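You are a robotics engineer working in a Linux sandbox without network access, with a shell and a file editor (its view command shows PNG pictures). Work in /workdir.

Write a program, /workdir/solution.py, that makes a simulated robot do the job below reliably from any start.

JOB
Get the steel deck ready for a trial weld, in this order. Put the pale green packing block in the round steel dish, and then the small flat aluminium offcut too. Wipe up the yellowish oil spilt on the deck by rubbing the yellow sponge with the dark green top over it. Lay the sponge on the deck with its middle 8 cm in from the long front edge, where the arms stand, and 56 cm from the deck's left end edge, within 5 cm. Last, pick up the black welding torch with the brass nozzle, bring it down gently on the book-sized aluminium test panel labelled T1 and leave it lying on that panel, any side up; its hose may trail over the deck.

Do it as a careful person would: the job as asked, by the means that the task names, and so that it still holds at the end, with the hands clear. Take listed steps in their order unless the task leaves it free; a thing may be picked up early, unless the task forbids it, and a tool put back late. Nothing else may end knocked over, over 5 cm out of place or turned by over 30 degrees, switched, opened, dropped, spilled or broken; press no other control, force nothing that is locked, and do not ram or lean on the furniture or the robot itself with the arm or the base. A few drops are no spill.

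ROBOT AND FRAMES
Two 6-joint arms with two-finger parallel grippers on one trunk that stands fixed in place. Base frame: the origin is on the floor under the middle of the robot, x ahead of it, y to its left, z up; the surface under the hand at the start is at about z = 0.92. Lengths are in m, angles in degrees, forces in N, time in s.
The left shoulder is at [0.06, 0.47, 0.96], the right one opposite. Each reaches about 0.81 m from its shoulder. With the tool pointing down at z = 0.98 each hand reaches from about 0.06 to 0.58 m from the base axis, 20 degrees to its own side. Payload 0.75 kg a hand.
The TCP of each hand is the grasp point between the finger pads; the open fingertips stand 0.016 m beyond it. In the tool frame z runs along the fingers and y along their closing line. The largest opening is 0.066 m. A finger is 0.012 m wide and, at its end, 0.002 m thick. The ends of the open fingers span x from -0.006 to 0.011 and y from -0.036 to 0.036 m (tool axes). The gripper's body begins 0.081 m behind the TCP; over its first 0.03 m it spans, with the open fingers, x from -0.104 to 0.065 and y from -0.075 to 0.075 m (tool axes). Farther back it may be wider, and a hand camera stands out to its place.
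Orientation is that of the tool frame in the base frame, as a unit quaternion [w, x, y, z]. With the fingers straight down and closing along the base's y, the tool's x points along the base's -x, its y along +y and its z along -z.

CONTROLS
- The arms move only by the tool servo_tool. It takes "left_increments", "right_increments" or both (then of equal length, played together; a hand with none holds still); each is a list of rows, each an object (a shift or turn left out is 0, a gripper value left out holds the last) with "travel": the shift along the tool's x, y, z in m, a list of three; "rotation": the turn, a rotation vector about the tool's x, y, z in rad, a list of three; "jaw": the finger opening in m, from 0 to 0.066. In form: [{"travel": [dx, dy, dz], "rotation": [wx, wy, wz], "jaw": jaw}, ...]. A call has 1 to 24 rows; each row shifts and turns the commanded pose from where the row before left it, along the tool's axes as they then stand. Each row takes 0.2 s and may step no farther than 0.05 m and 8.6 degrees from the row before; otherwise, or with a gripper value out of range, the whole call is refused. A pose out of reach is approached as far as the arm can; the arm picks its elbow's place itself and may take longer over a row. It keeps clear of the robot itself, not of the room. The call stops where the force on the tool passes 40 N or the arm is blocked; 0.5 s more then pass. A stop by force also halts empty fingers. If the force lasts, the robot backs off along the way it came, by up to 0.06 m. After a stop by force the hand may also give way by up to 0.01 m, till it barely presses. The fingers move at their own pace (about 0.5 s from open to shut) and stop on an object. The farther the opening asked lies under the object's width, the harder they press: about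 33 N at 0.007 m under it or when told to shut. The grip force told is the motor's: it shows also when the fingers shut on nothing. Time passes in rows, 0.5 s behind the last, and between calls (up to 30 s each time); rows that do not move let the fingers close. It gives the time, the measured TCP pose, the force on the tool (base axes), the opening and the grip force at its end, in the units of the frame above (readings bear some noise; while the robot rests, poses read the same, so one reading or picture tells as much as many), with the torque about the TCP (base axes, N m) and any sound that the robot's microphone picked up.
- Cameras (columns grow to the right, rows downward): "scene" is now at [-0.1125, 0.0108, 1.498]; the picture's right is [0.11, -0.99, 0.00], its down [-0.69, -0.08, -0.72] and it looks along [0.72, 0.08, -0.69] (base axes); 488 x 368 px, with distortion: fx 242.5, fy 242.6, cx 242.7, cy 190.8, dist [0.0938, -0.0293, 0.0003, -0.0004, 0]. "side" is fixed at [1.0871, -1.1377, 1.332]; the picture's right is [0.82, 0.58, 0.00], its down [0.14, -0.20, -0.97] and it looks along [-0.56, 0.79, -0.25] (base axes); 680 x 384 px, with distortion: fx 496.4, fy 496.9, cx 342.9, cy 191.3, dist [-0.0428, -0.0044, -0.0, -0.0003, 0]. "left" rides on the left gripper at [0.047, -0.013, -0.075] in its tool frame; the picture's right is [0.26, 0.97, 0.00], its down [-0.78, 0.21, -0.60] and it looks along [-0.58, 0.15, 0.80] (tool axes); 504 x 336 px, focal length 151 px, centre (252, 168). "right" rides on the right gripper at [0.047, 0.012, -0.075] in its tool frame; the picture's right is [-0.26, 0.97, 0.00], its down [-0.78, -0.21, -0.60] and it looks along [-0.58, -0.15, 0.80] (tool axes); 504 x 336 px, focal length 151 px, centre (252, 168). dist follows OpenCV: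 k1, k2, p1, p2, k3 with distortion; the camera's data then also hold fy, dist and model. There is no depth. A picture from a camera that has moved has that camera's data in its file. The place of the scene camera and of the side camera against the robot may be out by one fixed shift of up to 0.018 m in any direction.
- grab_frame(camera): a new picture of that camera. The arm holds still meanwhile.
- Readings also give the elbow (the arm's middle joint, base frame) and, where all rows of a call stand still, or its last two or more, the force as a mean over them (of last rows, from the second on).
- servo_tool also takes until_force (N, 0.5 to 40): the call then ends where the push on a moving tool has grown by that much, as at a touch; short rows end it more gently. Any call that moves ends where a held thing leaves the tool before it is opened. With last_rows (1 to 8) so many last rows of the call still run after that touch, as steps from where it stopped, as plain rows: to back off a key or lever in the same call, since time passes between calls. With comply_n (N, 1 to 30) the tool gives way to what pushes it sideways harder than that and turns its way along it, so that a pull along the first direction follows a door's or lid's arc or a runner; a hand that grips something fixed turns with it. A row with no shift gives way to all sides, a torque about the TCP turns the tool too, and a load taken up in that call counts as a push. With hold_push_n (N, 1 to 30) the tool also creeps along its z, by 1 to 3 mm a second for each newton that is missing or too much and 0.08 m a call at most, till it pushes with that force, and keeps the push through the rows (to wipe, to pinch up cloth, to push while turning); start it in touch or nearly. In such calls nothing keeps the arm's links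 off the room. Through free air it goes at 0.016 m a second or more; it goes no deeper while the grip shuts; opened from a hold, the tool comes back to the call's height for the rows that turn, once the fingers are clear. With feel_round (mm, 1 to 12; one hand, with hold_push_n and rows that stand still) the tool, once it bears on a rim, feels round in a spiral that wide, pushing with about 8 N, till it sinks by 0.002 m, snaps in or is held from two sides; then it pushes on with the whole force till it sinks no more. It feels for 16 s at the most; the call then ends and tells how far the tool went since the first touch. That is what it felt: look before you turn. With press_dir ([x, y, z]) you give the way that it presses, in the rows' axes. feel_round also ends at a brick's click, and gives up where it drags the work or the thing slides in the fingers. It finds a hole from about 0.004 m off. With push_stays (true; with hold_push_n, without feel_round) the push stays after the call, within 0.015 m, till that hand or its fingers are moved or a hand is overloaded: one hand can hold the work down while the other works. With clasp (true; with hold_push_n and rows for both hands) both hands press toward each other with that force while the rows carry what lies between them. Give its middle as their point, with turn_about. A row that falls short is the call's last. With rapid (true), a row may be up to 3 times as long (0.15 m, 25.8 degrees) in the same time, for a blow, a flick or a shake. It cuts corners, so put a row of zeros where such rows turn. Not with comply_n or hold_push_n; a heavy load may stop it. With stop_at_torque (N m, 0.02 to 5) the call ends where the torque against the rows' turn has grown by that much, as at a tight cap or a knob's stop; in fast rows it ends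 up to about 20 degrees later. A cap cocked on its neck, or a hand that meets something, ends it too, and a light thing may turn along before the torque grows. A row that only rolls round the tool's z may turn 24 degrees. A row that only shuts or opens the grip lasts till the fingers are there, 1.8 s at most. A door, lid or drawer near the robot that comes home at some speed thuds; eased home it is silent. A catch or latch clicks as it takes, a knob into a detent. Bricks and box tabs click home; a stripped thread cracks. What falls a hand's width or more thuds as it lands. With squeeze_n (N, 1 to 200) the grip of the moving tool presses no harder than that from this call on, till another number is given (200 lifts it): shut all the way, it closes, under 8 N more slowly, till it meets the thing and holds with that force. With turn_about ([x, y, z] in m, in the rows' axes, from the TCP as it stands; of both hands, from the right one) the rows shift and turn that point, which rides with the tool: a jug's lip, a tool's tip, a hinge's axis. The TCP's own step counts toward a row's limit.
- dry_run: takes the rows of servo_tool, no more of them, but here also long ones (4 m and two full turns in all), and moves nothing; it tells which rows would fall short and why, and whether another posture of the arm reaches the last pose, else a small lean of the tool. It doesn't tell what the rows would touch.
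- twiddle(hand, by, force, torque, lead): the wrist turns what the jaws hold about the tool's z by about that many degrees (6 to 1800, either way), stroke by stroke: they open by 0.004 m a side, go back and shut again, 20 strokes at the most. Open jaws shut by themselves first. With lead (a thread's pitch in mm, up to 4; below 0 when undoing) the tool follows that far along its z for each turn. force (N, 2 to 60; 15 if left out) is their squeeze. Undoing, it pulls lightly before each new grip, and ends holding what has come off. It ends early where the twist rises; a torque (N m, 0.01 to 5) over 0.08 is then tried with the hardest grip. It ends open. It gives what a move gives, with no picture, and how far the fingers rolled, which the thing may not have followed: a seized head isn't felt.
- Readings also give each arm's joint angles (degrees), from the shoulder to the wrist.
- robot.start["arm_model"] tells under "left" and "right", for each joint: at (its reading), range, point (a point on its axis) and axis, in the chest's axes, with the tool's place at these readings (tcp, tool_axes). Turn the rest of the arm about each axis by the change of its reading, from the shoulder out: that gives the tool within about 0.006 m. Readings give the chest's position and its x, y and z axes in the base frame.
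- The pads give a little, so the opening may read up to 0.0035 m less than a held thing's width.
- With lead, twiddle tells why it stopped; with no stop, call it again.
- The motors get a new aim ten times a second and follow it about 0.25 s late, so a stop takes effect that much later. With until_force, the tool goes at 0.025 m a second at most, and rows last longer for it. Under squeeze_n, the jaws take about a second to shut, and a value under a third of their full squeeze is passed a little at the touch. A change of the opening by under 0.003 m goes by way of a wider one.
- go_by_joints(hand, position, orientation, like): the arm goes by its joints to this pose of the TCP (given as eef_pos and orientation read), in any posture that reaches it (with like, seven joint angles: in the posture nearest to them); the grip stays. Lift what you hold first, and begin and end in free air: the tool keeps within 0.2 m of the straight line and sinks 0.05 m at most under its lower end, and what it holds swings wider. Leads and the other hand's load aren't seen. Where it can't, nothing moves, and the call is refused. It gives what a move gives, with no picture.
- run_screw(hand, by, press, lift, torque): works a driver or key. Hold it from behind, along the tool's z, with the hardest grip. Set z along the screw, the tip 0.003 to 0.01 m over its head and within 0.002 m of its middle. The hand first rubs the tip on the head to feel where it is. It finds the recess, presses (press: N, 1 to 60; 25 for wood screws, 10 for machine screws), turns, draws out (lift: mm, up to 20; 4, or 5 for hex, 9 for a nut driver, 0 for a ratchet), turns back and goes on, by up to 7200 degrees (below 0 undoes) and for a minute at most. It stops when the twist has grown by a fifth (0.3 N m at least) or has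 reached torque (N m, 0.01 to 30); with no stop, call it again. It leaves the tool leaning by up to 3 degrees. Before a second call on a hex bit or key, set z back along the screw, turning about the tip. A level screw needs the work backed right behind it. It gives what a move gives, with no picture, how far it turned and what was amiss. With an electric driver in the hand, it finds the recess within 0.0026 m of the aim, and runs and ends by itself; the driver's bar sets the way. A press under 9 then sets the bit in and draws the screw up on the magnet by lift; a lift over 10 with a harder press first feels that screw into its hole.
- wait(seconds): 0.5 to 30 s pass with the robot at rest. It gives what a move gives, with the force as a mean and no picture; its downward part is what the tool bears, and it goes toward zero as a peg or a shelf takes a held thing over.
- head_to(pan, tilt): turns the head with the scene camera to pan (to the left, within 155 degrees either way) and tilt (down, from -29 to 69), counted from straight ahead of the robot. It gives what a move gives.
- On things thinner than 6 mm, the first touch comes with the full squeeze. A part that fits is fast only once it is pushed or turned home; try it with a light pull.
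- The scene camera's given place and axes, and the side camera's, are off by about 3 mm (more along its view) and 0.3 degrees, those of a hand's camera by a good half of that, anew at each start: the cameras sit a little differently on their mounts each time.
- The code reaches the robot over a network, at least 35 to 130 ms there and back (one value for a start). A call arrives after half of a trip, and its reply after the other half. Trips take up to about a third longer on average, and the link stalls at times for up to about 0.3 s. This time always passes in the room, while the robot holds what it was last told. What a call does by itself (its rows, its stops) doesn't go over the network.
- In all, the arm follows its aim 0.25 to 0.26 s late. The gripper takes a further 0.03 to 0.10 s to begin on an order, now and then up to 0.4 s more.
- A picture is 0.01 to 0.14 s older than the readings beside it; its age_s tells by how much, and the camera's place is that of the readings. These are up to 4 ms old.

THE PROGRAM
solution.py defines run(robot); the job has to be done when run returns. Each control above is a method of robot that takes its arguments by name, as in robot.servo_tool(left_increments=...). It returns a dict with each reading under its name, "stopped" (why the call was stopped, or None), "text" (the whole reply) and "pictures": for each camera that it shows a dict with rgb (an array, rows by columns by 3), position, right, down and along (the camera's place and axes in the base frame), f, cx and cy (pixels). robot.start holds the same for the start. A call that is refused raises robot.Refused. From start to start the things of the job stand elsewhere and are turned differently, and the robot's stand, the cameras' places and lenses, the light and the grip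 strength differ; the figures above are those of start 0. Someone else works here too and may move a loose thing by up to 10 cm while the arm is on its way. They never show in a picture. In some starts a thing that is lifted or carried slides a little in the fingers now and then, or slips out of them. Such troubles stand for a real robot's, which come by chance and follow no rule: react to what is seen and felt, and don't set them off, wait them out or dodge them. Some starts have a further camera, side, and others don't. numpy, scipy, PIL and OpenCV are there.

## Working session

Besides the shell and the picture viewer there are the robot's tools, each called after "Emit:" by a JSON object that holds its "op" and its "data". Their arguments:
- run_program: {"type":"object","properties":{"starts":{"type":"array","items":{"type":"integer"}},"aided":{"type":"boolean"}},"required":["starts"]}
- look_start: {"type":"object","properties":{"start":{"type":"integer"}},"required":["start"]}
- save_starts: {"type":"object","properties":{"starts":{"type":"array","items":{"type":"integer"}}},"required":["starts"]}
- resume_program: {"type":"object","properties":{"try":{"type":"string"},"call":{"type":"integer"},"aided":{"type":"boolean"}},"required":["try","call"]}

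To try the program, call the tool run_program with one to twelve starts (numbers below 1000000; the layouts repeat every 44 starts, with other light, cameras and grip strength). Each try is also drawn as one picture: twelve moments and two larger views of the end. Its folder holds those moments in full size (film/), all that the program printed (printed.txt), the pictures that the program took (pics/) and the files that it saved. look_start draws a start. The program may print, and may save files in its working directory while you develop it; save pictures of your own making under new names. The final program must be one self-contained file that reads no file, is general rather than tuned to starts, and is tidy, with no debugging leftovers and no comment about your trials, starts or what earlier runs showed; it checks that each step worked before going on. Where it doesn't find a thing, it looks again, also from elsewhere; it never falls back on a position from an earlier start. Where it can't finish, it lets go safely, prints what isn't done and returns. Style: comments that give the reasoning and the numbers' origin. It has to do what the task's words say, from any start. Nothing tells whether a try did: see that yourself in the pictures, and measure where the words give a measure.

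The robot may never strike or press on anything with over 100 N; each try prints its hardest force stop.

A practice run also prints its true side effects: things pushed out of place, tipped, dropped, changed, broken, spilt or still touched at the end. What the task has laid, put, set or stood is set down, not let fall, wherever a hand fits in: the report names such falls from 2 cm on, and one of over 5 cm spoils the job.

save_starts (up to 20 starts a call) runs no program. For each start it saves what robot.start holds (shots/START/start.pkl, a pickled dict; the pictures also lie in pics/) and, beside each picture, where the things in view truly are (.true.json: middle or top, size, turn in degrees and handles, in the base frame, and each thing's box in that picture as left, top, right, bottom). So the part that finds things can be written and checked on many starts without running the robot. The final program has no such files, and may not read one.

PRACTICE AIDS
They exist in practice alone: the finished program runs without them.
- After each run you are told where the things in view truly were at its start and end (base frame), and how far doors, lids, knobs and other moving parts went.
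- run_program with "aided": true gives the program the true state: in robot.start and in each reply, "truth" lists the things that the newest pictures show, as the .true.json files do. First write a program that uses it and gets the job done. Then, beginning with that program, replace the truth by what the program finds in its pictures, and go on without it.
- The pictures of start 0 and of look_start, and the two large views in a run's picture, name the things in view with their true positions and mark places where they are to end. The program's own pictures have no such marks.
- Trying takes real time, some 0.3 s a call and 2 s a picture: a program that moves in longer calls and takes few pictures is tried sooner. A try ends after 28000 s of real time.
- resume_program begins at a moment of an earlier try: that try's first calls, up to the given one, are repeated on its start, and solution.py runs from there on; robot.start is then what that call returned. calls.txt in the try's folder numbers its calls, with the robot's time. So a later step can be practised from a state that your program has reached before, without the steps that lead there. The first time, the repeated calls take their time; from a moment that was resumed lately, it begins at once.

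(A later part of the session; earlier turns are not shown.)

```bash
cd /workdir; cat src/p0* src/p1* src/p2* src/p3*
```

```text
"""Gets the steel deck ready for a trial weld.

The head camera surveys the deck and says roughly where things are. The arm's
readings are some millimetres and degrees off, so every grasp is then aimed
with that hand's own camera, and every height is found by touch. Each step is
checked by eye or by the grip and is tried again from a new look if it failed.

Lengths are in m, forces in N, angles in rad unless a name says degrees.
"""
from collections import Counter, namedtuple
from functools import partial

import cv2
import numpy as np
from scipy.optimize import least_squares
from scipy.spatial.transform import Rotation

DECK_Z = 0.92
UP = np.array([0.0, 0.0, 1.0])
SIDES = ("left", "right")

# The robot, from its description and its arm model.
SHOULDER = {"left": np.array([0.06, 0.47, 0.96]), "right": np.array([0.06, -0.47, 0.96])}
WRIST_TO_TCP = 0.2
ARM_LENGTH = 0.606          # upper arm and forearm, about half of it each
# Near that stretch, friction reads as a force that stops the arm, so it works well short of it where it can.
EASY_STRETCH, TRAVEL_STRETCH, FULL_STRETCH = 0.515, 0.55, 0.572
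JAW_OPEN = 0.066
TRAVEL_Z = DECK_Z + 0.13    # an empty hand at any lean clears all that lies within its reach
TIP_BEYOND_TCP = 0.016

# The things' measured sizes: length, width, height.
PANEL_SIZE = (0.26, 0.15, 0.022)
BLOCK_SIZE = (0.072, 0.040, 0.016)
OFFCUT_SIZE = (0.060, 0.024, 0.006)
SPONGE_SIZE = (0.090, 0.060, 0.032)
PANEL_Z = DECK_Z + PANEL_SIZE[2]
DISH_RIM_RADIUS, DISH_RIM_Z = 0.073, DECK_Z + 0.042
DISH_FLOOR_RADIUS, DISH_FLOOR_Z = 0.065, DECK_Z + 0.014


class Setback(Exception):
    """A step went wrong in a way that a new look and another try may mend."""


# ---------------------------------------------------------------- geometry

def turn(vector):
    """Rotation matrix of a rotation vector."""
    return cv2.Rodrigues(np.asarray(vector, float))[0]


def heading(yaw):
    """Level unit vector at this yaw."""
    return np.array([np.cos(yaw), np.sin(yaw), 0.0])


def bearing(vector):
    return float(np.arctan2(vector[1], vector[0]))


def wrap(angle, period=2 * np.pi):
    return (angle + period / 2) % period - period / 2


def gap(a, b):
    """Level distance between two points."""
    return float(np.hypot(a[0] - b[0], a[1] - b[1]))


def at_height(point, z):
    return np.array([point[0], point[1], z])


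def oblong(length, width, z=0.0, radius=0.0):
    """Outline of a level rectangle about the origin, with rounded corners if asked."""
    points = []
    for quarter, (sx, sy) in enumerate(((1, 1), (-1, 1), (-1, -1), (1, -1))):
        corner = np.array([sx * (length / 2 - radius), sy * (width / 2 - radius), z])
        steps = np.linspace(0, 1, 4) if radius else [0.0]
        points += [corner + radius * heading((quarter + s) * np.pi / 2) for s in steps]
    return np.array(points)


def box(size):
    """Corners of a box that stands on the origin."""
    return np.vstack([oblong(*size[:2]), oblong(*size)])


def lattice(xs, ys, zs=(0.0,)):
    return np.array([(x, y, z) for x in xs for y in ys for z in zs], float)


class Pose:
    """Where a thing lies: the middle of its foot, the yaw of its long axis, and its size as it lies."""

    def __init__(self, point, yaw=0.0, size=None):
        self.point = np.array(point, float)
        self.yaw = float(yaw)
        self.size = size

    def place(self, local):
        return np.asarray(local) @ turn(self.yaw * UP).T + self.point

    def local(self, points):
        return (np.asarray(points) - self.point) @ turn(self.yaw * UP)

    def toward(self, yaw):
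        """The same pose of a thing whose ends are alike, with the one of its two yaws that is nearer to this."""
        return Pose(self.point, yaw + wrap(self.yaw - yaw, np.pi), self.size)

    def inside(self, points):
        """How far inside its outline points lie, seen from above; negative outside."""
        return (np.array(self.size[:2]) / 2 - np.abs(self.local(points)[..., :2])).min(-1)


# ---------------------------------------------------------------- pictures

def blur(image, sigma):
    return cv2.GaussianBlur(image, (0, 0), sigma)


def grow(mask, pixels):
    disc = cv2.getStructuringElement(cv2.MORPH_ELLIPSE, (2 * pixels + 1, 2 * pixels + 1))
    return cv2.dilate(mask.astype(np.uint8), disc) > 0


def filled_hull(shape, pixels):
    """A mask of the convex outline of some (column, row) pairs."""
    mask = np.zeros(shape, np.uint8)
    hull = cv2.convexHull(np.clip(np.rint(pixels * 8), -80000, 80000).astype(np.int32))
    cv2.fillConvexPoly(mask, hull, 1, shift=3)
    return mask > 0


def blobs(mask, least):
    """The connected parts of a mask that have at least so many pixels, largest first."""
    count, labels, stats, _ = cv2.connectedComponentsWithStats(mask.astype(np.uint8))
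    order = sorted(range(1, count), key=lambda i: -stats[i, cv2.CC_STAT_AREA])
    return [labels == i for i in order if stats[i, cv2.CC_STAT_AREA] >= least]


def sample(image, pixels):
    """Bilinear values at an array of (column, row) pairs; zero outside the image."""
    flat = np.asarray(pixels, np.float32).reshape(-1, 2)
    columns = 1024                              # remap takes maps of limited height only
    padded = np.resize(flat, (-(-len(flat) // columns), columns, 2))
    values = cv2.remap(image, padded, None, cv2.INTER_LINEAR)
    values = values.reshape((-1,) + image.shape[2:])[:len(flat)]
    return values.reshape(np.shape(pixels)[:-1] + image.shape[2:])


class View:
    """A picture with its camera, in colours that are measured against the grey deck."""

    def __init__(self, picture):
        self.rgb = np.asarray(picture["rgb"], np.float32)
        self.eye = np.array(picture["position"], float)
        self.axes = np.array([picture["right"], picture["down"], picture["along"]], float)
        self.focal = np.array([picture["f"], picture.get("fy", picture["f"])], float)
        self.centre = np.array([picture["cx"], picture["cy"]]) - 0.5    # to pixel indices
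        self.dist = np.array(picture.get("dist", np.zeros(5)), float)
        self.hidden = np.zeros(self.rgb.shape[:2], bool)
        self.tcp = None                         # a hand's camera: the point it errs about

    def balance(self):
        """Takes out exposure and colour cast; most of what is lit near the robot is bare metal."""
        x, y = np.meshgrid(np.arange(0.25, 0.8, 0.005), np.arange(-0.6, 0.6, 0.005))
        pixels, seen = self.look_up(np.stack([x, y, np.full_like(x, DECK_Z)], -1))
        colours = sample(self.rgb, pixels[seen]) if seen.sum() > 50 else self.rgb[~self.hidden]
        lit = colours[(colours.max(1) > 80) & (colours.max(1) < 245)]
        lit = lit if len(lit) > 50 else colours + 1
        white = np.median(lit / lit[:, 1:2], axis=0) * np.median(lit[:, 1])
        red, green, blue = np.moveaxis(blur(self.rgb, 0.7) / white.astype(np.float32), 2, 0)
        self.glare = (self.rgb.max(2) >= 250) & (self.rgb.min(2) >= 185)     # nearly white, so its tint is false
        self.light = (self.rgb / white.astype(np.float32)).mean(2)
        self.value = np.maximum(np.maximum(red, green), blue)
        self.green = (green - red) * ~self.glare
        self.yellow = (green - blue) * ~self.glare
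        return self

    def nudged(self, error):
        """Eye and axes once the hand is leant about x and y through its TCP and raised."""
        lean = turn([error[0], error[1], 0.0])
        return self.tcp + lean @ (self.eye - self.tcp) + error[2] * UP, self.axes @ lean.T

    def project(self, points, error=None):
        eye, axes = (self.eye, self.axes) if error is None else self.nudged(error)
        local = (np.asarray(points) - eye) @ axes.T
        flat = local[..., :2] / np.maximum(local[..., 2:], 1e-3)
        if self.dist.any():
            # The tangential terms come to under a fifth of a pixel. The polynomial
            # folds back far outside the picture, hence the cap on the radius.
            r2 = np.minimum((flat ** 2).sum(-1, keepdims=True), 2.2)
            flat = flat * (1 + self.dist[0] * r2 + self.dist[1] * r2 ** 2 + self.dist[4] * r2 ** 3)
        return flat * self.focal + self.centre

    def look_up(self, points, error=None):
        """The points' pixels, and which of them are in the picture and not behind the robot."""
        pixels = self.project(points, error)
        rows, columns = self.hidden.shape
        seen = (pixels >= 1).all(-1) & (pixels <= (columns - 2, rows - 2)).all(-1)
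        index = np.where(seen[..., None], np.rint(pixels), 0).astype(int)
        return pixels, seen & ~self.hidden[index[..., 1], index[..., 0]]

    def rays(self, pixels):
        flat = (np.asarray(pixels, float) - self.centre) / self.focal
        if self.dist.any():
            flat = cv2.undistortPoints(flat.reshape(-1, 1, 2), np.eye(3), self.dist).reshape(flat.shape)
        return flat @ self.axes[:2] + self.axes[2]

    def on_level(self, pixels, z):
        """Where the pixels' rays meet the level at height z; far away if they don't."""
        rays = self.rays(pixels)
        return self.eye + rays * (z - self.eye[2]) / np.minimum(rays[..., 2:], -1e-3)

    def hide(self, points, margin):
        """Marks the convex outline of these points as not showing the deck."""
        points = np.asarray(points)
        points = points[(points - self.eye) @ self.axes[2] > 0.005]
        if len(points) >= 3:
            self.hidden |= grow(filled_hull(self.hidden.shape, self.project(points)), margin)


class Map:
    """A view's level at some height, seen from straight above on a regular grid."""

    def __init__(self, view, middle, half, cell):
        self.cell = cell
        self.origin = np.array(middle, float) - (half[0], half[1], 0.0)
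        rows, columns = np.indices((int(2 * half[0] / cell) + 1, int(2 * half[1] / cell) + 1))
        self.points = self.origin + cell * np.stack([rows, columns, 0 * rows], -1)
        pixels, self.seen = view.look_up(self.points)
        self.pixels = pixels.astype(np.float32)

    def of(self, image):
        return cv2.remap(image, self.pixels, None, cv2.INTER_LINEAR, borderMode=cv2.BORDER_REPLICATE)

    def cells(self, points):
        """(column, row) pairs of points, as sample takes them."""
        return ((np.asarray(points) - self.origin) / self.cell)[..., 1::-1]


# A finger's bulk in tool axes, y counted outward from its pad; fitted round its outline in the picture.
FINGER_BULK = np.array([(x, y, z) for z, xs, ys in ((0.017, (-0.007, 0.008), (0.0, 0.004)),
                                                    (-0.03, (-0.012, 0.016), (0.0, 0.042)),
                                                    (-0.06, (-0.022, 0.021), (0.0, 0.07)))
                        for x in xs for y in ys])


def finger_bulks(jaw):
    return [(FINGER_BULK + (0, jaw / 2, 0)) * (1, sign, 1) for sign in (1, -1)]


# ---------------------------------------------------------------- the block and the sponge

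# How far a hand's lean (about x and y) and height may be from what is believed.
HAND_DOUBT = np.array([0.045, 0.045, 0.004])

BLOCK_SHAPE = np.vstack([oblong(*BLOCK_SIZE[:2]), oblong(BLOCK_SIZE[0], 0.028, BLOCK_SIZE[2])])     # its sides lean inward
FOAM_HEIGHT = 0.025             # the rest of the sponge is its green layer
SPONGE_ON_SIDE = (SPONGE_SIZE[0], SPONGE_SIZE[2], 0.066)        # it bears 3 mm outside what shows of its sides
BLOCK_LEANING = (0.06, BLOCK_SIZE[1], 0.04)                     # with one end on the panel or the dish's rim
BLOCK_STANDING = BLOCK_SIZE[::-1]                               # on one end, with its top facing ahead
# How far a fall may leave it tipped on each level: by the panel's edge, by the rim from outside or inside, or on end.
BLOCK_TILTS = {DECK_Z: (0.35, 0.7, np.pi / 2), PANEL_Z: (np.pi / 2,), DISH_FLOOR_Z: (0.5, np.pi / 2)}


def tipped_block(tilt):
    """The block's shape and size with its front end dipped by this angle."""
    points = (BLOCK_SHAPE - BLOCK_SIZE[2] / 2 * UP) @ turn([0, tilt, 0]).T
    return points - points[:, 2].min() * UP, BLOCK_LEANING if tilt < 1 else BLOCK_STANDING


def sponge_slice(bottom, top, quarters):
    """A layer of the sponge once it is rolled by so many quarter turns. At -1 the green faces its left."""
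    points = np.vstack([oblong(*SPONGE_SIZE[:2], z - SPONGE_SIZE[2] / 2, 0.007) for z in (bottom, top)])
    return points @ turn([quarters * np.pi / 2, 0, 0]).T + (SPONGE_ON_SIDE if quarters % 2 else SPONGE_SIZE)[2] / 2 * UP


def coloured_patches(view):
    """What may be the block or the sponge: (name, its green patch, the yellow foam that borders on that).

    Against the deck, the block is about half as much yellower as it is greener,
    the sponge's top 0.8 times as much, and the torch's teal rings hardly at all.
    At a grazing angle the sponge's top pales to the block's tint; its foam still tells.
    """
    least = 8 if view.tcp is None else 40
    shade = np.maximum(view.value, 0.3)             # divided by this, colours are alike in light and shade
    greenness = view.green / shade * ~view.hidden
    yellow = (view.yellow / shade > 0.28) & (greenness < 0.065) & (view.green > -0.6 * view.yellow) & ~view.hidden
    foams, blank = blobs(yellow, least // 2), np.zeros_like(yellow)
    for patch in blobs(greenness > 0.065, least):
        strong = patch & (view.green >= np.median(view.green[patch]))
        tint = np.median(view.yellow[strong]) / np.median(view.green[strong])
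        depth, near = np.median(greenness[strong]), grow(patch, 2)
        foam = np.any([blank] + [foam for foam in foams if (foam & near).any()], axis=0)
        # A little under half the colour's strength marks the outline however soft the picture is.
        for core in blobs(patch & (greenness > 0.4 * np.median(greenness[patch])), least)[:1]:
            if 0.2 < tint < 0.66 and 0.08 < depth < 0.27 and foam.sum() < 0.25 * patch.sum():
                # A lamp's glare may wash out its top, and leave only its sides in colour.
                yield "block", core | filled_hull(core.shape, np.argwhere(core)[:, ::-1]) & grow(view.glare, 1), blank
            elif 0.2 < tint and (foam.any() or 0.55 < tint < 1.3 and depth > 0.16):
                yield "sponge", core, foam
    for foam in foams:
        if foam.sum() > 8 * least:
            yield "sponge", blank, foam


def outline_of(view, patch):
    """Pixels round a patch, without those where the robot or the picture's frame cuts it."""
    fine = cv2.resize(blur(patch.astype(np.float32), 0.7), None, fx=3, fy=3) > 0.5
    contours, _ = cv2.findContours(fine.astype(np.uint8), cv2.RETR_EXTERNAL, cv2.CHAIN_APPROX_NONE)
    if not contours:
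        return np.zeros((0, 2))
    pixels = (max(contours, key=len)[::3, 0] + 0.5) / 3 - 0.5
    cut = grow(view.hidden, 2)
    cut[:2] = cut[-2:] = cut[:, :2] = cut[:, -2:] = True
    index = np.rint(pixels).astype(int)
    return pixels[~cut[index[:, 1], index[:, 0]]]


def hull_distance(corners, pixels):
    """How far each pixel lies outside (positive) the convex outline of the corners."""
    hull = corners[cv2.convexHull(corners.astype(np.float32), returnPoints=False)[:, 0]]
    sides = np.roll(hull, -1, 0) - hull
    normals = sides[:, ::-1] * (1, -1) / (np.linalg.norm(sides, axis=1, keepdims=True) + 1e-9)
    return (pixels @ normals.T - (hull * normals).sum(1)).max(1)


def overlap(view, corners, patch):
    """The share that a patch and the convex outline of these pixels have in common."""
    drawn = filled_hull(patch.shape, corners) & ~view.hidden
    return (drawn & patch).sum() / (drawn | patch).sum()


def fit_shape(view, parts, size, z):
    """Fits a thing that stands at height z. Its parts are pairs of a patch and the convex shape that makes it.

    Seen from a hand, the known size and the perspective also tell how the hand
    truly leans and how high it is. Returns a score (the overlap of shapes and
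    patches, less a toll on an unlikely error), the pose and that error of the hand.
    """
    patches, shapes = zip(*parts)
    outlines = [outline_of(view, patch) for patch in patches]
    if min(map(len, outlines)) < 8:
        return 0.0, None, None
    middle = view.on_level(np.argwhere(patches[0]).mean(0)[::-1], z + shapes[0][:, 2].mean())
    # Neighbouring outline pixels err together, so they count as about 40 findings.
    weight = min(1.0, np.sqrt(40 / sum(map(len, outlines)))) / 0.6
    free = 3 if view.tcp is None else 6

    def corners(q):
        return [view.project(Pose((q[0], q[1], z), q[2]).place(shape), q[3:] if len(q) > 3 else None) for shape in shapes]

    def misfit(q):
        off = np.hstack(list(map(hull_distance, corners(q), outlines)))
        return np.r_[weight * off / (1 + (off / 1.5) ** 2) ** 0.25, q[3:] / HAND_DOUBT[:len(q) - 3]]

    scale = np.r_[0.002, 0.002, 0.05, HAND_DOUBT / 3]
    lopsided = size in (SPONGE_ON_SIDE, BLOCK_LEANING, BLOCK_STANDING)
    fits = [least_squares(misfit, (middle[0], middle[1], yaw), x_scale=scale[:3], max_nfev=15)
            for yaw in np.arange(8 if lopsided else 4) * np.pi / 4]
    # A hand's lean can make the wrong way round look best at first, so the runner-up is followed too.
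    fits = [least_squares(misfit, np.r_[fit.x, np.zeros(free - 3)], x_scale=scale[:free], max_nfev=30)
            for fit in sorted(fits, key=lambda fit: fit.cost)[:1 if view.tcp is None else 3]]
    q = min(fits, key=lambda fit: fit.cost).x
    error = np.r_[q[3:], np.zeros(6 - free)]
    score = np.mean([overlap(view, drawn, patch) for drawn, patch in zip(corners(q), patches)])
    return score - 0.01 * ((error / HAND_DOUBT) ** 2).sum(), Pose((q[0], q[1], z), q[2], size), error


def best_fit(view, options, z, near, reach):
    """The best of some (parts, size) options that lie within reach of a point: (score, pose, hand error)."""
    best = (0.0, None, None)
    for parts, size in options:
        if best[0] < 0.93 and gap(view.on_level(np.argwhere(parts[0][0]).mean(0)[::-1], z + size[2] / 2), near) < reach:
            best = max(best, fit_shape(view, parts, size, z), key=lambda fit: fit[0])
    return best


def find_block(view, z, near, reach):
    patches = [patch for name, patch, _ in coloured_patches(view) if name == "block"]
    parts = [(patch, BLOCK_SHAPE) for patch in patches]
    if z == DISH_FLOOR_Z:
        # The dish may mirror the block's colour, but far more dimly than its lit faces, or its top alone, show it.
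        cores = [blobs(patch & (view.green > 0.5 * np.percentile(view.green[patch], 95)), 1)[0] for patch in patches]
        parts += [(core, shape) for core in cores for shape in (BLOCK_SHAPE, BLOCK_SHAPE[4:])]
        patches += cores
    best = best_fit(view, [([part], BLOCK_SIZE) for part in parts], z, near, reach)
    if best[0] < 0.8:
        options = [([(patch, shape)], size) for patch in patches for shape, size in map(tipped_block, BLOCK_TILTS[z])]
        score, *fit = best_fit(view, options, z, near, reach)
        best = max(best, (score - 0.12, *fit), key=lambda fit: fit[0])      # it is rare, so it must fit clearly better
    return best


def find_sponge(view, z, near, reach):
    """Fits its whole outline, and that of the layer that faces the camera.

    After a fall it may lie any way up, and being soft it may even stay balanced on a long edge.
    """
    options = []
    for name, green, foam in coloured_patches(view):
        if name != "sponge":
            continue
        whole = ~grow(~grow(green | foam, 2), 2)
        layers = {"green": (green, FOAM_HEIGHT, SPONGE_SIZE[2]), "foam": (foam, 0.0, FOAM_HEIGHT)}
        for quarters, layer in ((0, "green"), (-1, "green"), (-1, "foam"), (2, "foam"), (-0.74, "green"), (-1.26, "foam")):
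            patch, bottom, top = layers[layer]
            parts = [(whole, sponge_slice(0.0, SPONGE_SIZE[2], quarters)), (patch, sponge_slice(bottom, top, quarters))]
            options.append((parts, SPONGE_ON_SIDE if quarters % 2 else SPONGE_SIZE))
    return best_fit(view, options, z, near, reach)


# ---------------------------------------------------------------- bare metal things, by their edges

class Edges:
    """The slopes of a map's brightness. Metal on metal shows little else than its outline."""

    def __init__(self, view, level, faint, least=0.0, most=1.0):
        self.light = level.of(view.light)
        shade = blur(np.log(np.maximum(self.light, 0.05)), 0.7)
        self.slope = [cv2.Sobel(shade, -1, 0, 1) / 8, cv2.Sobel(shade, -1, 1, 0) / 8]     # along x, along y
        self.seen, self.faint, self.limits = level.seen, faint, (np.float32(least), np.float32(most))

    def across(self, yaw):
        """From least to most: how clearly an edge runs across this direction. One of slope `faint` counts half."""
        cos, sin = np.float32([np.cos(yaw), np.sin(yaw)])
        normal = np.abs(self.slope[0] * cos + self.slope[1] * sin)
        askew = np.abs(self.slope[1] * cos - self.slope[0] * sin)
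        clear = blur(np.where(self.seen, normal / (normal + 2 * askew + self.faint), np.float32(0.15)), 0.8)
        return np.clip(clear, *self.limits)


class Hairlines:
    """The thin dark lines of a map, and the dark flanks of its steps; soft shadows don't count."""

    def __init__(self, view, level, faint):
        self.light = level.of(view.light)
        shade = blur(np.log(np.maximum(self.light, 0.05)), 0.9)
        self.bend = [cv2.Sobel(shade, -1, dx, dy) / (4 * faint) for dx, dy in ((0, 2), (1, 1), (2, 0))]
        # Where the picture is burnt out to white, a line may well be there and not show.
        self.seen = level.seen & (level.of(blur(view.rgb.min(2), 0.7)) < 252)
        self.unseen = np.where(level.seen, np.float32(0.25), np.float32(0.1))

    def across(self, yaw):
        """Up to 1 on a line across this direction. Grain gives either sign and cancels along a side."""
        cos, sin = np.float32([np.cos(yaw), np.sin(yaw)])
        bend = self.bend[0] * cos ** 2 + self.bend[1] * 2 * cos * sin + self.bend[2] * sin ** 2
        return np.where(self.seen, np.clip(bend, -1, 1), self.unseen)


def mean_over(image, outline, cell):
    """For each cell of a map, the mean over a line or convex area that is placed about that cell."""
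    half = int(np.abs(outline).max() / cell) + 2
    kernel = np.zeros((2 * half + 1, 2 * half + 1), np.float32)
    cv2.fillConvexPoly(kernel, np.rint((outline[:, 1::-1] / cell + half) * 8).astype(np.int32), 1.0, shift=3)
    return cv2.filter2D(image, -1, kernel / kernel.sum(), borderType=cv2.BORDER_REPLICATE)


def search_oblong(level, edges, size, plain, overrun=0.0):
    """The place and yaw at which all four sides of an oblong lie best on edges: (score, pose).

    plain is 1 where the map looks like the thing's top, and less where it doesn't.
    A long side counts for less if its line runs on past a corner, as far as overrun.
    """
    best = (0.0, None)
    for yaw in np.radians(np.arange(-90, 90, 3)):
        frame = Pose(np.zeros(3), yaw)
        corners = frame.place(oblong(*size[:2]))
        long_sides, ends = edges.across(yaw + np.pi / 2), edges.across(yaw)
        sides = []
        for i in range(4):
            image, start, end = (long_sides, ends)[i % 2], corners[i], corners[(i + 1) % 4]
            sides.append(mean_over(image, np.array([start, end]), level.cell))
            if overrun and i % 2 == 0:
                past = np.outer((0.3, 1.0), end - start) * overrun / size[0]
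                beyond = np.maximum(mean_over(image, end + past, level.cell), mean_over(image, start - past, level.cell))
                sides[-1] -= np.maximum(beyond - 0.3, 0.0)
        # A cell's slack allows for a scale error. By the geometric mean, one
        # strong line can't make up for sides that aren't there.
        sides = [cv2.dilate(side, np.ones((3, 3))) for side in sides]
        score = np.prod(np.maximum(sides, 0.0) + np.float32(0.05), axis=0) ** 0.25
        score *= mean_over(plain, 0.85 * corners, level.cell)
        cell = np.unravel_index(score.argmax(), score.shape)
        if score[cell] > best[0]:
            best = (float(score[cell]), Pose(level.points[cell] - size[2] * UP, yaw, size))
    return best


def find_panel(view, corner):
    # The search ends short of the deck's own corner, which would pass for two of the panel's sides.
    level = Map(view, corner.place((0.21, -0.8, PANEL_SIZE[2])), (0.33, 0.62), 0.003)
    # Where glare burns the picture out, a side may be there and not show; the deck's front
    # edge shows without being one. Both count a little over what the grain alone comes to.
    burnt = level.of(blur(view.rgb.min(2), 0.7)) > 248
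    front = np.abs(corner.local(view.on_level(level.pixels, DECK_Z))[..., 0] - 0.008) < 0.015
    edges = Edges(view, level, 0.012, 0.35 * burnt, np.where(front, 0.35, 1.0))
    # Aluminium is brighter than the steel. What is nearly black is the torch, which may lie on it.
    bright = np.clip((edges.light - 0.5) / 0.65 + burnt, 0, 1)
    return search_oblong(level, edges, PANEL_SIZE, np.where(level.seen & (edges.light > 0.5), bright, np.float32(0.7)))


def find_offcut(view, z, near, reach, ground):
    """Looks from a hand, within reach of a point, for the offcut lying at height z: (score, pose).

    ground(points) gives the height of what it would lie on. That rules out the edges of the panel and the deck.
    """
    level = Map(view, at_height(near, z + OFFCUT_SIZE[2]), (reach + 0.035,) * 2, 0.001)
    lines = Hairlines(view, level, 0.008)
    # The panel's label is of about the same size, but bears dark writing. The block and the oil have colour.
    marked = lines.light < 0.8 * cv2.medianBlur(np.uint8(np.clip(lines.light * 100, 0, 255)), 21) / 100
    tinted = np.maximum(np.abs(level.of(view.green)), level.of(view.yellow)) > 0.09
    plain = np.where(level.seen, np.where(marked | tinted | (lines.light < 0.5), -8.0, 1.0), 0.6)
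    plain -= 0.7 * (ground(level.points) != z)
    plain -= np.maximum(np.linalg.norm((level.points - near)[..., :2], axis=-1) - 0.03, 0.0)      # a tenth less 0.13 m off
    return search_oblong(level, lines, OFFCUT_SIZE, np.float32(plain), 0.025)


def find_dish(view, near, reach):
    """The place where both the rim and the edge of the floor lie best on edges: (score, pose)."""
    cell = 0.003 if view.tcp is None else 0.0015
    yaws = np.arange(20) * np.pi / 20
    score = 1.0
    for radius, z in ((DISH_RIM_RADIUS, DISH_RIM_Z), (DISH_FLOOR_RADIUS, DISH_FLOOR_Z)):
        level = Map(view, at_height(near, z), np.minimum(reach, (0.3, 0.7)) + DISH_RIM_RADIUS, cell)
        edges = Edges(view, level, 0.02)
        ring = 0.0
        for yaw in yaws:
            found = np.dstack([edges.across(yaw) * level.seen, level.seen]).astype(np.float32)
            for spoke in (radius * heading(yaw), -radius * heading(yaw)):
                ring += cv2.warpAffine(found, np.c_[np.eye(2), -spoke[1::-1] / cell], level.seen.shape[::-1])
        # The fingers and what they hold may hide up to half of the circle at no cost.
        score = score * np.sqrt(ring[..., 0] / np.maximum(ring[..., 1], len(yaws)))
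    best = np.unravel_index(score.argmax(), score.shape)
    return float(score[best]), Pose(at_height(level.points[best], DECK_Z))
```

```bash
cd /workdir; cat src/p4* src/p5* src/p6*
```

```text
# ---------------------------------------------------------------- the deck and the oil

def find_corner(view):
    """The deck's front left corner, with the yaw that points from the front edge inward; or None."""
    x, y = np.meshgrid(np.arange(0.1, 0.6, 0.003), np.arange(-0.4, 1.0, 0.003), indexing="ij")
    shade = np.log(np.maximum(view.light, 0.05))
    ahead = np.abs(y[0]) < 0.35                 # the stretch of the front edge between the arms
    best = None
    for yaw in np.radians(np.arange(-10, 10.1, 0.5)):
        points = Pose((0, 0, DECK_Z), yaw).place(np.stack([x, y, 0 * x], -1))
        pixels, seen = view.look_up(points)
        flat = sample(shade, pixels)
        # Coming from the robot, the plate's dark side gives way to its top, which stays bright.
        rise = np.median((flat[4:] - flat[:-4])[:, ahead], axis=1)
        profile = np.median(flat[:, ahead], axis=1)
        stays_bright = np.array([profile[i + 4:i + 40].min() > -0.5 for i in range(len(rise) - 1)] + [False])
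        front = int((rise * stays_bright).argmax())
        if stays_bright[front] and (best is None or rise[front] > best[0]):
            best = (rise[front], front + 2, points, flat, seen, yaw)
    if best is None or best[0] < 0.1:
        return None
    _, front, points, flat, seen, yaw = best

    # The left edge is a step down to the darker floor that runs square to the front edge.
    # It must show over three quarters of 0.27 m, which nothing that lies on the deck does.
    top = slice(front + 4, front + 94)
    step = (flat[top, :-6] - flat[top, 6:]) * (seen[top, :-6] & seen[top, 6:])
    score = np.percentile(step, 25, axis=0) * (y[0, 3:-3] > 0.2)
    if score.max() < 0.1:                       # the true step is 0.2 or more, any other under 0.06
        return None
    return Pose(points[front, score.argmax() + 3] - 0.011 * heading(yaw), yaw)      # the dark bevel is 11 mm wide


def oil_spots(view, middle, half, least):
    """The patches, as arrays of points, that are yellower than the deck by at least so much.

    Oil is about 0.15 yellower than the deck and neither greener nor redder. That
    tells it from rust and brass, which are redder, and from the far yellower sponge.
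    """
    level = Map(view, at_height(middle, DECK_Z), half, 0.003)
    yellow, green = level.of(view.yellow), level.of(view.green)
    patches = blobs((yellow - np.median(yellow[level.seen]) > least) & level.seen, 6)
    return [level.points[patch] for patch in patches
            if np.percentile(yellow[patch], 90) < 0.28 and np.median(np.abs(green[patch])) < 0.04
            and np.median(level.of(view.value)[patch]) > 0.55]


# ---------------------------------------------------------------- the torch

# The torch's pose is that of its handle, with the yaw toward the hose.
HANDLE_RADIUS = 0.018
HANDLE_RISE = 0.021                 # of its axis over what it lies on
HANDLE_SIZE = (0.137, 2 * HANDLE_RADIUS, HANDLE_RISE + HANDLE_RADIUS)
RINGS_AT = np.array([0.021, 0.0, 0.0])
NOZZLE_AT = np.array([-0.185, -0.034, 0.0])
NOZZLE_ROOT_AT = np.array([-0.165, -0.02, 0.0])
TORCH_MIDDLE_AT = np.array([-0.06, -0.015, 0.0])
NOZZLE_RADIUS = 0.011
NOZZLE_SIZE = (0.056, 2 * NOZZLE_RADIUS, 2 * NOZZLE_RADIUS)
NOZZLE_SHAPE = np.array([(x, r * np.cos(a), NOZZLE_RADIUS + r * np.sin(a))
                         for x, r in ((-0.028, 0.009), (0.0, NOZZLE_RADIUS), (0.028, 0.009))
                         for a in np.arange(8) * np.pi / 4])


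def teal_spots(view, z, near, reach):
    """The middles of the few most teal patches at this height."""
    level = Map(view, at_height(near, z), (min(reach, 0.4), reach), 0.002)
    plausible = (view.yellow < 0.5 * view.green) & (view.light < 0.7)
    teal = blur(level.of(blur(view.green * plausible, 0.8)) * level.seen, 3)      # merges the three rings
    for _ in range(4):
        peak = np.unravel_index(teal.argmax(), teal.shape)
        if teal[peak] < 0.02:
            return
        patch = next(patch for patch in blobs(teal > 0.6 * teal[peak], 1) if patch[peak])
        yield level.points[patch].mean(0)
        teal[grow(patch, 12)] = 0


def find_torch(view, z, near, reach):
    """Teal rings on a thick dark bar that has a red trigger ahead of them: (score, pose)."""
    dark = np.clip((0.65 - view.light) / 0.25, 0, 1) * (view.green > -0.1)
    red = np.clip((-view.green - 0.05) / 0.1, 0, 1) * (view.yellow < 0.08)
    bar = np.arange(-0.075, 0.036, 0.01)
    # Each cue: a picture, where on the torch it should be high, and what counts where that is hidden.
    cues = ((dark, lattice(bar, (-0.014, -0.007, 0, 0.007, 0.014)), 0.7),                     # handle
            (1 - dark, lattice(bar, (-0.032, -0.024, 0.024, 0.032)), 0.5),                    # deck beside it
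            (0.5 + dark / 2, lattice(np.arange(-0.15, -0.09, 0.01), (-0.004, 0, 0.004)), 0.9),    # neck
            (0.4 + 6 * red, lattice((-0.055, -0.045, -0.035), np.arange(-0.035, 0.036, 0.007)), 0.4))    # trigger
    best = (0.0, None)
    # What shows of the rings is their upper side. That places them along the handle,
    # while the ray through their middle goes on to meet the handle's axis.
    for upper in teal_spots(view, z + HANDLE_RISE + 0.75 * HANDLE_RADIUS, near, reach):
        spot = view.on_level(view.project(upper), z + HANDLE_RISE)
        for yaw in np.radians(np.arange(0, 360, 3)):
            spots = spot + np.arange(-0.012, 0.0121, 0.0015)[:, None] * heading(yaw + np.pi / 2)
            score = 1.0
            for image, local, unknown in cues:
                pixels, seen = view.look_up(spots[:, None] + local @ turn(yaw * UP).T)
                score = score * np.minimum(np.where(seen, sample(image, pixels), unknown).mean(1), 1.0)
            if score.max() > best[0]:
                axis = Pose(at_height(spots[score.argmax()], z), yaw)
                best = (float(score.max()), Pose(axis.place(axis.local(upper) * (1, 0, 0) - RINGS_AT), yaw, HANDLE_SIZE))
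    return best


def find_nozzle(view, z, near, reach, torch):
    """The brass piece about 0.19 m ahead of the handle's middle, with its yaw toward the handle: (score, pose)."""
    brass = (view.green < -0.04) & (view.yellow > 0.05) & ~view.hidden      # both redder and yellower than the deck
    bridge = 1 if view.tcp is None else 4       # closes the highlight that runs along the nozzle
    for patch in blobs(~grow(~grow(brass, bridge), bridge), 12 if view.tcp is None else 150):
        middle = view.on_level(np.argwhere(patch).mean(0)[::-1], z + NOZZLE_RADIUS)
        along, across, _ = torch.local(middle)
        if abs(along - NOZZLE_AT[0]) < 0.05 and abs(across) < 0.08 and gap(middle, near) < reach:
            score, pose, _ = fit_shape(view, [(patch, NOZZLE_SHAPE)], NOZZLE_SIZE, z)
            if pose is not None:
                return score, pose.toward(torch.yaw)
    return 0.0, None


# ---------------------------------------------------------------- the arms

def tool_axes(yaw, pitch=0.0, roll=0.0):
    """Fingers down and closing across yaw, then leant forward (pitch) and to the left (roll)."""
    return turn(yaw * UP) @ turn([roll, 0, 0]) @ turn([0, -pitch, 0]) @ np.diag([-1.0, 1.0, -1.0])


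def nearer_side(point):
    return min(SIDES, key=lambda side: gap(point, SHOULDER[side]))


def stretch(side, points, axes):
    """Distance from the shoulder to the wrist with the TCP at these points."""
    return np.linalg.norm(points - WRIST_TO_TCP * axes[:, 2] - SHOULDER[side], axis=-1)


def wrist_bend(side, points, axes):
    """The sine of the angle by which the fingers point below the forearm's line, with the TCP at these points."""
    wrist = points - WRIST_TO_TCP * axes[:, 2] - SHOULDER[side]
    span, level = np.linalg.norm(wrist, axis=-1), np.linalg.norm(wrist[..., :2], axis=-1)
    slope = np.arctan2(wrist[..., 2], level) - np.arccos(np.minimum(span / ARM_LENGTH, 1.0))
    return np.sin(slope) * (wrist[..., :2] @ axes[:2, 2]) / level - np.cos(slope) * axes[2, 2]


def drawn_in(side, point, axes, most=TRAVEL_STRETCH):
    """The point, moved level toward the shoulder until the stretch is no more than this."""
    wrist = point - WRIST_TO_TCP * axes[:, 2] - SHOULDER[side]
    excess = np.hypot(wrist[0], wrist[1]) - np.sqrt(most ** 2 - wrist[2] ** 2)
    return point - max(excess, 0.0) * heading(bearing(wrist))


class Arm:
    """One arm. Poses are where the hand truly is, as far as its error has been seen."""

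    def __init__(self, robot, side):
        self.robot, self.side = robot, side
        self.reading = robot.start
        self.aim, self.aim_axes = self.read_pose()      # what the servo was last told
        self.error = np.zeros(3)                        # lean about x and y, and rise
        self.camera_offsets = []                        # seen along the closing line
        self.load = None                                # corners of what it holds, in tool axes
        self.held_width = 0.0
        self.parked = False

    def read_pose(self):
        w, x, y, z = self.reading[self.side + "_orientation"]
        return np.array(self.reading[self.side + "_eef_pos"]), Rotation.from_quat([x, y, z, w]).as_matrix()

    @property
    def lean(self):
        return turn([self.error[0], self.error[1], 0.0])

    @property
    def point(self):
        return self.read_pose()[0] + self.error[2] * UP

    @property
    def axes(self):
        return self.lean @ self.read_pose()[1]

    @property
    def yaw(self):
        return bearing(np.cross(self.axes[:, 1], UP))

    @property
    def jaw(self):
        return self.reading[self.side + "_gripper_width"]

    @property
    def grip_force(self):
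        return self.reading[self.side + "_grasp_force"]

    def rows(self, aim, aim_axes, stride, jaw=None):
        """Rows for a straight way from the present aim to a new one, which is noted as told."""
        spin = Rotation.from_matrix(self.aim_axes.T @ aim_axes).as_rotvec()
        shift = aim - self.aim
        count = int(max(1, np.ceil(np.linalg.norm(shift) / stride), np.ceil(np.linalg.norm(spin) / 0.14)))
        rows = [{"travel": (shift / count @ self.aim_axes @ turn(spin * i / count)).tolist(),
                 "rotation": (spin / count).tolist()} for i in range(count)]
        if jaw is not None:
            rows[0]["jaw"] = float(np.clip(jaw, 0.0, JAW_OPEN))
        self.aim, self.aim_axes = np.array(aim, float), aim_axes
        return rows

    def play(self, rows, **options):
        """Sends the rows; returns why they were stopped, if they were."""
        self.parked = False
        for first in range(0, len(rows), 24):
            self.reading = self.robot.servo_tool(**{self.side + "_increments": rows[first:first + 24]}, **options)
            stopped = self.reading["stopped"] or ("out of reach" if "out of reach" in self.reading["text"] else None)
            if stopped or "hold_push_n" in options:
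                self.aim, self.aim_axes = self.read_pose()      # these leave the servo aiming where the tool is
            self.check_hold()
            if stopped:
                return stopped
        return None

    def drive(self, aim, aim_axes, stride, jaw=None, **options):
        """Takes the aim straight to a new one, or with None keeps it; returns why the arm was stopped, if it was."""
        for _ in range(5):
            rows = self.rows(self.aim if aim is None else aim, self.aim_axes if aim is None else aim_axes, stride, jaw)
            stopped = self.play(rows, **options)
            # Soft foam that only shifts in the fingers is also reported as gone. The grip says that it isn't.
            if "left the tool" not in (stopped or ""):
                return stopped
            self.reading = self.robot.wait(seconds=1.0)     # till the fingers rest, or the next move is stopped too
        return None

    def move(self, point, axes=None, jaw=None, stride=0.04, **options):
        axes = self.aim_axes if axes is None else self.lean.T @ axes
        return self.drive(np.asarray(point) - self.error[2] * UP, axes, stride, jaw, **options)

    def shift(self, by, stride=0.04):
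        return self.drive(self.aim + by, self.aim_axes, stride)

    def set_jaw(self, jaw, **options):
        return self.drive(None, None, 1.0, jaw, **options)

    def settle(self, point, within=0.002, tries=3, slack=0.0):
        """Friction and sag leave the tool up to 20 mm off its aim; this moves the aim to make up.

        Up to slack, an error in height is left as it is.
        """
        for _ in range(tries):
            off = point - self.point
            off[2] -= np.clip(off[2], -slack, slack)
            if np.linalg.norm(off) < within or self.shift(0.85 * off * min(1.0, 0.02 / np.linalg.norm(off))):
                return

    def step_to(self, point, axes, stride=0.005):
        """A short, slow move that also makes up for what the last one was off."""
        self.drive(self.aim + point - self.point, self.lean.T @ axes, stride)

    def go(self, point, axes=None, jaw=None, stride=0.04):
        """A move through free air. Friction alone may stop one, so it gets a second, slower try."""
        axes = self.lean @ self.aim_axes if axes is None else axes
        if self.move(point, axes, jaw, stride) and self.move(point, axes, jaw, stride / 2):
            raise Setback(f"the {self.side} arm was stopped on its way")

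    def rise(self, z, stride=0.02):
        """Up to this height by the readings: on its way up the tool trails its aim, the more so with a load."""
        most = max(stretch(self.side, self.point, self.axes) - 0.003, TRAVEL_STRETCH)      # as near plumb as it can
        for _ in range(5):
            if self.point[2] > z - 0.004:
                return
            self.shift(drawn_in(self.side, at_height(self.point, z + 0.004), self.axes, most) - self.point, stride)

    def travel(self, point, axes, jaw):
        """Takes the empty hand up, across above everything, and down to this pose."""
        self.rise(TRAVEL_Z - 0.02)
        if gap(point, self.point) > 0.03 or np.trace(axes.T @ self.axes) < 2.9:
            self.go(drawn_in(self.side, at_height(point, max(point[2], TRAVEL_Z)), axes), axes, jaw)
        self.go(point, axes, jaw, 0.02)

    def park(self):
        """Out of the head camera's way and the other arm's."""
        if self.parked:
            return
        self.rise(TRAVEL_Z - 0.02)
        self.error = np.zeros(3)                # it goes with the posture
        point, axes = SHOULDER[self.side] + (0.21, 0.0, 0.19), tool_axes(0.0)
        self.go(point, axes, JAW_OPEN)
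        # After a stop, the aim is known only to a degree or so. A move by joints sets it exactly.
        x, y, z, w = Rotation.from_matrix(axes).as_quat()
        self.reading = self.robot.go_by_joints(hand=self.side, position=point.tolist(), orientation=[w, x, y, z],
                                               like=self.reading[self.side + "_joint angles"])
        self.parked = True

    def lower(self, z, touch=4.5):
        """Comes straight down, in short steps, on what should stop the TCP at about height z.

        On the way down, friction alone reads as 5 to 9 N upward. A touch is so many
        newtons beyond what the last free steps read; a 4 mm step adds up to 9 more.
        """
        free = 11.0
        while self.point[2] > z - 0.02:
            before = self.point[2]
            step = np.clip(before - (z + 0.01), 0.004, 0.012)
            stopped = self.shift(-step * UP)
            push = self.reading[self.side + "_contact_force"][2]
            if stopped or push > free + touch:
                self.shift(0.004 * UP)          # friction keeps it there, but now barely pressing
                return
            if before - self.point[2] > 0.75 * step:
                free = np.clip(push, 6.0, free)

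    def shut(self, jaw, squeeze, thing):
        """Closes on a thing, and from now on watches that it stays."""
        for _ in range(4):
            self.set_jaw(jaw, squeeze_n=squeeze)
            self.set_jaw(jaw)                   # lets a soft grip finish closing
            if self.jaw < thing.size[1] + 0.003:
                break
            self.shift(0.003 * UP)              # the tips drag on the ground, which is enough to stall it
        self.load = (thing.place(box(thing.size)) - self.point) @ self.axes
        self.held_width = self.jaw
        self.check_hold()

    def check_hold(self):
        if self.load is None:
            return
        # Fingers that were told to stop at a width show a loss by their force alone.
        if self.jaw < 0.5 * self.held_width or self.grip_force < 1.5:
            self.load = None
            raise Setback(f"the {self.side} hand lost its grip")

    def open_to(self, jaw):
        for _ in range(3):
            self.set_jaw(jaw, squeeze_n=200)
            if self.jaw > jaw - 0.001:
                return
            # The tips are dragging. A change of under 3 mm would not be made, hence the step back.
            self.drive(self.aim + 0.003 * UP, self.aim_axes, 1.0, min(self.jaw, jaw - 0.005))

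    def release(self, jaw=JAW_OPEN):
        """Opens to this width, rises clear of what it held, and draws back along the fingers."""
        self.load, z = None, self.point[2]
        if jaw < JAW_OPEN:
            self.set_jaw(jaw - 0.005, squeeze_n=200)        # a first little way lets a hard thing settle
        for _ in range(5):
            self.open_to(jaw)
            self.rise(z + 0.04, 0.01)
            if jaw < JAW_OPEN:
                break
            # The sponge is light and as wide as the opening, so it may cling. A pinch tells, and squares it up.
            self.set_jaw(0.04)
            if self.grip_force < 2.5:
                break
            # Opened 10 mm above the deck, it isn't wedged askew between the deck and the pads.
            for _ in range(12):
                if self.point[2] < z + 0.012 or self.shift(-0.006 * UP):
                    break
        self.drive(self.aim - 0.03 * self.axes[:, 2], self.aim_axes, 0.015, jaw)

    def hide_in(self, view):
        """Marks where this arm may stand in the head camera's picture."""
        cube = lattice((-1, 1), (-1, 1), (-1, 1))
        joints = (SHOULDER[self.side], np.array(self.reading[self.side + "_elbow"]),
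                  self.point - WRIST_TO_TCP * self.axes[:, 2])
        for near, far in zip(joints, joints[1:]):
            view.hide(np.vstack([near + 0.035 * cube, far + 0.035 * cube]), 1)
        hand = np.vstack([cube * (0.075, 0.08, 0.06) - (0.02, 0, 0.14), cube * (0.01, 0.04, 0) + (0, 0, 0.016)])
        for bulk in [hand] + ([] if self.load is None else [self.load]):
            view.hide(bulk @ self.axes.T + self.point, 3)

    def check_camera(self, view):
        """The camera sits a little off on its mount; the open fingers' inner edges show how far."""
        point, axes = self.read_pose()
        x, y = np.meshgrid(np.linspace(-0.002, 0.004, 7), np.arange(0.028, 0.041, 0.0001))
        edges = []
        for sign in (1, -1):
            across = np.stack([x, sign * y, np.full_like(x, TIP_BEYOND_TCP)], -1) @ axes.T + point
            light = sample(view.rgb.mean(2), view.project(across)).mean(1) + 1
            fall = np.log(light[:-12] / light[12:])
            if fall.max() < 0.5:
                return                  # something dark lies behind the fingertip
            edges.append(sign * np.average(y[6:-6, 0], weights=np.maximum(fall - fall.max() / 2, 0)))
        if abs(edges[0] - edges[1] - JAW_OPEN) < 0.005:
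            self.camera_offsets.append(np.mean(edges))

    def look(self):
        view = View(self.robot.grab_frame(camera=self.side)["pictures"][self.side])
        if self.jaw > JAW_OPEN - 0.0005:
            self.check_camera(view)
        view.tcp, axes = self.read_pose()
        view.eye -= axes[:, 1] * np.median(self.camera_offsets or [0.0])
        view.eye, view.axes = view.nudged(self.error)
        view.tcp = self.point
        for bulk in finger_bulks(self.jaw) + ([] if self.load is None else [self.load]):
            view.hide(bulk @ self.axes.T + self.point, 4)
        view.hidden[300:] = True        # the gripper's own body may show along the lower border
        return view.balance()
```

```bash
cd /workdir; cat src/p7* 
```

```text
# ---------------------------------------------------------------- choosing grips and places

# How a thing is taken: the opening beforehand, the share of its width that the
# fingers are told to close to, their force, how far their tips stay above the
# ground, the range of pitch and the most roll in degrees, and the places along it.
Hold = namedtuple("Hold", "jaw shut_to squeeze tip_rise pitches roll offsets")
HOLDS = {
    # Only at their very foot do the block's sloping sides give a hold, and a hard squeeze shoots it out.
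    "block": Hold(0.058, 0.0, 8, 0.0, (0, 45), 0, (0.0,)),
    # A rolled hand would pass over the 6 mm offcut with one fingertip.
    "offcut": Hold(0.056, 0.0, 200, 0.0, (0, 45), 5, (0.0,)),
    # Squashed to 0.58 the foam pushes back with 8 N. The tips must not scrape when wiping.
    # It is as wide as the opening: well pitched fingers slide on, while steep or rolled ones tip it over.
    "sponge": Hold(JAW_OPEN, 0.58, 200, 0.009, (35, 55), 5, (0.0, -0.01, -0.02, -0.028)),
    "nozzle": Hold(0.05, 0.0, 200, 0.0, (0, 45), 15, (0.012,)),
    # The trigger ends 30 mm ahead of the rings; a finger pitched further would press it.
    "torch": Hold(JAW_OPEN, 0.0, 200, 0.0, (0, 15), 20, (RINGS_AT[0],)),
    # Shut fingers that press on a thing from above.
    "top": Hold(0.0, 0.0, 200, 0.0, (0, 45), 0, (0.0,)),
}

# The gripper's body in tool axes, from the robot's description with 5 mm to spare.
BODY = np.vstack([lattice(np.linspace(-0.109, 0.07, 8), np.linspace(-0.08, 0.08, 7), (-0.076,)),
                  lattice((0.07,), np.linspace(-0.08, 0.08, 7), (-0.105, -0.135))])
# A finger is a wedge: points on its back, with y counted from its pad.
FINGER_BACK = np.array([(x, y, z) for y, z in ((0.002, 0.016), (0.012, 0.0), (0.025, -0.024), (0.04, -0.055))
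                        for x in (-0.007, 0.009)])


def heights(things, points):
    """The height of what stands under each point. The one thing without a size is the round dish."""
    top = np.full(np.shape(points)[:-1], DECK_Z)
    for thing in things:
        if thing.size is None:
            radius = np.linalg.norm((points - thing.point)[..., :2], axis=-1)
            z = np.interp(radius, (DISH_FLOOR_RADIUS, DISH_RIM_RADIUS, DISH_RIM_RADIUS + 0.006),
                          (DISH_FLOOR_Z, DISH_RIM_Z, DISH_RIM_Z), right=DECK_Z)
        else:
            z = np.where(thing.inside(points) > -0.003, thing.point[2] + thing.size[2], DECK_Z)
        top = np.maximum(top, z)
    return top


def excess(amount, unit):
    """A cost that is nothing up to zero, and grows from there with the square."""
    return (np.maximum(amount, 0.0) / unit) ** 2


def footprint(size, margin=0.0):
    return lattice(np.linspace(-1, 1, 7) * (size[0] / 2 + margin), np.linspace(-1, 1, 5) * (size[1] / 2 + margin))


def facing(side, pose):
    """The pose of a thing whose ends are alike, with the yaw that points away from this shoulder."""
    return pose.toward(bearing(pose.point - SHOULDER[side]))


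class Grip:
    """How a hand stands to a thing. Kept from pick to place, it sets the thing down level."""

    def __init__(self, name, side, pitch, roll=0.0, offset=0.0):
        self.name, self.side, self.hold = name, side, HOLDS[name]
        self.pitch, self.roll, self.offset = pitch, roll, offset

    def fingers(self, jaw):
        return np.vstack([(FINGER_BACK + (0, jaw / 2, 0)) * (1, sign, 1) for sign in (1, -1)])

    def axes(self, yaw):
        return tool_axes(yaw, self.pitch, self.roll)

    def point(self, pose, jaw):
        """The TCP that puts the fingertips at their height over the thing's foot, and neither below it."""
        axes = self.axes(0.0)
        lower_tip = -(self.fingers(jaw) @ axes[2]).min()
        return pose.place((self.offset, 0.0, max(lower_tip, TIP_BEYOND_TCP + self.hold.tip_rise)))

    def squared(self):
        """The grip once the thing is lifted: flat sides turn square to the pads."""
        return self.leant(0.0, -self.roll)

    def leant(self, pitch, roll=0.0):
        return Grip(self.name, self.side, self.pitch + pitch, self.roll + roll, self.offset)

    def strain(self, spots, yaw, things, size=None):
        """How awkward it is to take a thing at these spots, or to put one of this size there.

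        About 1 is easy; infinite is out of reach or would run into something.
        """
        jaw = self.hold.jaw if size is None else min(size[1] + 0.008, JAW_OPEN)
        axes, frame = self.axes(yaw), Pose(np.zeros(3), yaw)
        tcp = self.point(frame, jaw)
        bulk = np.vstack([BODY, self.fingers(jaw)]) @ axes.T + tcp
        if size is not None:
            bulk = np.vstack([bulk, frame.place(footprint(size))])
        spots = np.atleast_2d(spots)
        span, bend = stretch(self.side, spots + tcp, axes), wrist_bend(self.side, spots + tcp, axes)
        outward = spots - SHOULDER[self.side]
        twist = np.abs(wrap(yaw - np.arctan2(outward[:, 1], outward[:, 0])))
        # With the fingers in line with the forearm, the wrist flips over and runs into its end stops.
        reached = (span < FULL_STRETCH) & (bend > 0.17) & (twist < 2.6)
        clash = np.full(len(spots), np.inf)
        if reached.any():
            bulk = spots[reached, None] + bulk
            clash[reached] = (heights(things, bulk) - bulk[..., 2]).max(1)
        cost = ((self.pitch / 0.45) ** 2 + 2 * abs(self.roll) / np.radians(max(self.hold.roll, 5)) + 60 * max(-self.offset, 0)
                + excess(span - EASY_STRETCH, 0.03) + excess(0.35 - bend, 0.1) + 0.2 * twist ** 2 + np.maximum(clash, 0) / 0.005)
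        return np.where(clash < 0.01, cost, np.inf)


def grips_for(name, pose, things):
    """Ways to take a thing, easiest first: (strain, grip, the pose with the hand's yaw).

    Of each hand and pitch, only the plain grip and the easiest rolled or shifted one are kept.
    """
    hold, ways = HOLDS[name], {}
    for side in SIDES:
        if gap(pose.point, SHOULDER[side]) > FULL_STRETCH + WRIST_TO_TCP + 0.03:
            continue
        faced = pose if name in ("torch", "nozzle") else facing(side, pose)
        for pitch, roll, offset in lattice(np.arange(hold.pitches[0], hold.pitches[1] + 1, 5),
                                           np.arange(-hold.roll, hold.roll + 1, 5), hold.offsets):
            grip = Grip(name, side, np.radians(pitch), np.radians(roll), offset)
            strain, kind = float(grip.strain(faced.point, faced.yaw, things)[0]), (side, pitch, roll != 0 or offset < 0)
            if strain < ways.get(kind, [np.inf])[0]:
                ways[kind] = (strain, grip, faced)
    return sorted(ways.values(), key=lambda way: way[0])


def easiest(grip, size, places, things):
    """Of some (spots, yaw, drawbacks) places, the one where a thing of this size is put most easily: (cost, pose)."""
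    best = (np.inf, None)
    for spots, yaw, drawbacks in places:
        costs = drawbacks + grip.strain(spots, yaw, things, size)
        if costs.min() < best[0]:
            best = (costs.min(), Pose(np.atleast_2d(spots)[costs.argmin()], yaw, size))
    return best


def wipe_path(grip, size, oil, things):
    """Poses of the sponge that take it over all of the oil: (cost, poses)."""
    middle = (oil.min(0) + oil.max(0)) / 2
    best = (np.inf, None)
    for yaw in bearing(middle - SHOULDER[grip.side]) + np.radians(np.arange(-90, 91, 15)):
        frame = Pose(middle, yaw)
        # The sponge's ends go 18 mm past the oil, for what the cameras and the
        # arm are off. The strokes go sideways till its middle is at the oil's edge.
        half = np.abs(frame.local(oil)).max(0)
        along, across = max(half[0] + 0.018 - size[0] / 2, 0.008), max(half[1], 0.025)
        turns = [(0, 0), (0, 1), (0, -1), (1, -1), (1, 1), (-1, 1), (-1, -1), (1, -1), (1, 1), (0, 1), (0, -1),
                 (-1, -1), (-1, 1), (0, 0)]
        shares = np.linspace(1, 0, 6)
        cost, poses = 0.0, []
        for u, v in turns:
            # A stroke is cut short where it would leave the reach or meet something.
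            spots = frame.place(shares[:, None] * (u * along, v * across, 0.0))
            strain = grip.strain(spots, yaw, things, size) + 10 * (1 - shares)
            cost += strain.min() / len(turns)
            poses.append(Pose(spots[strain.argmin()], yaw, size))
        if cost < best[0]:
            best = (cost, poses)
    return best
```

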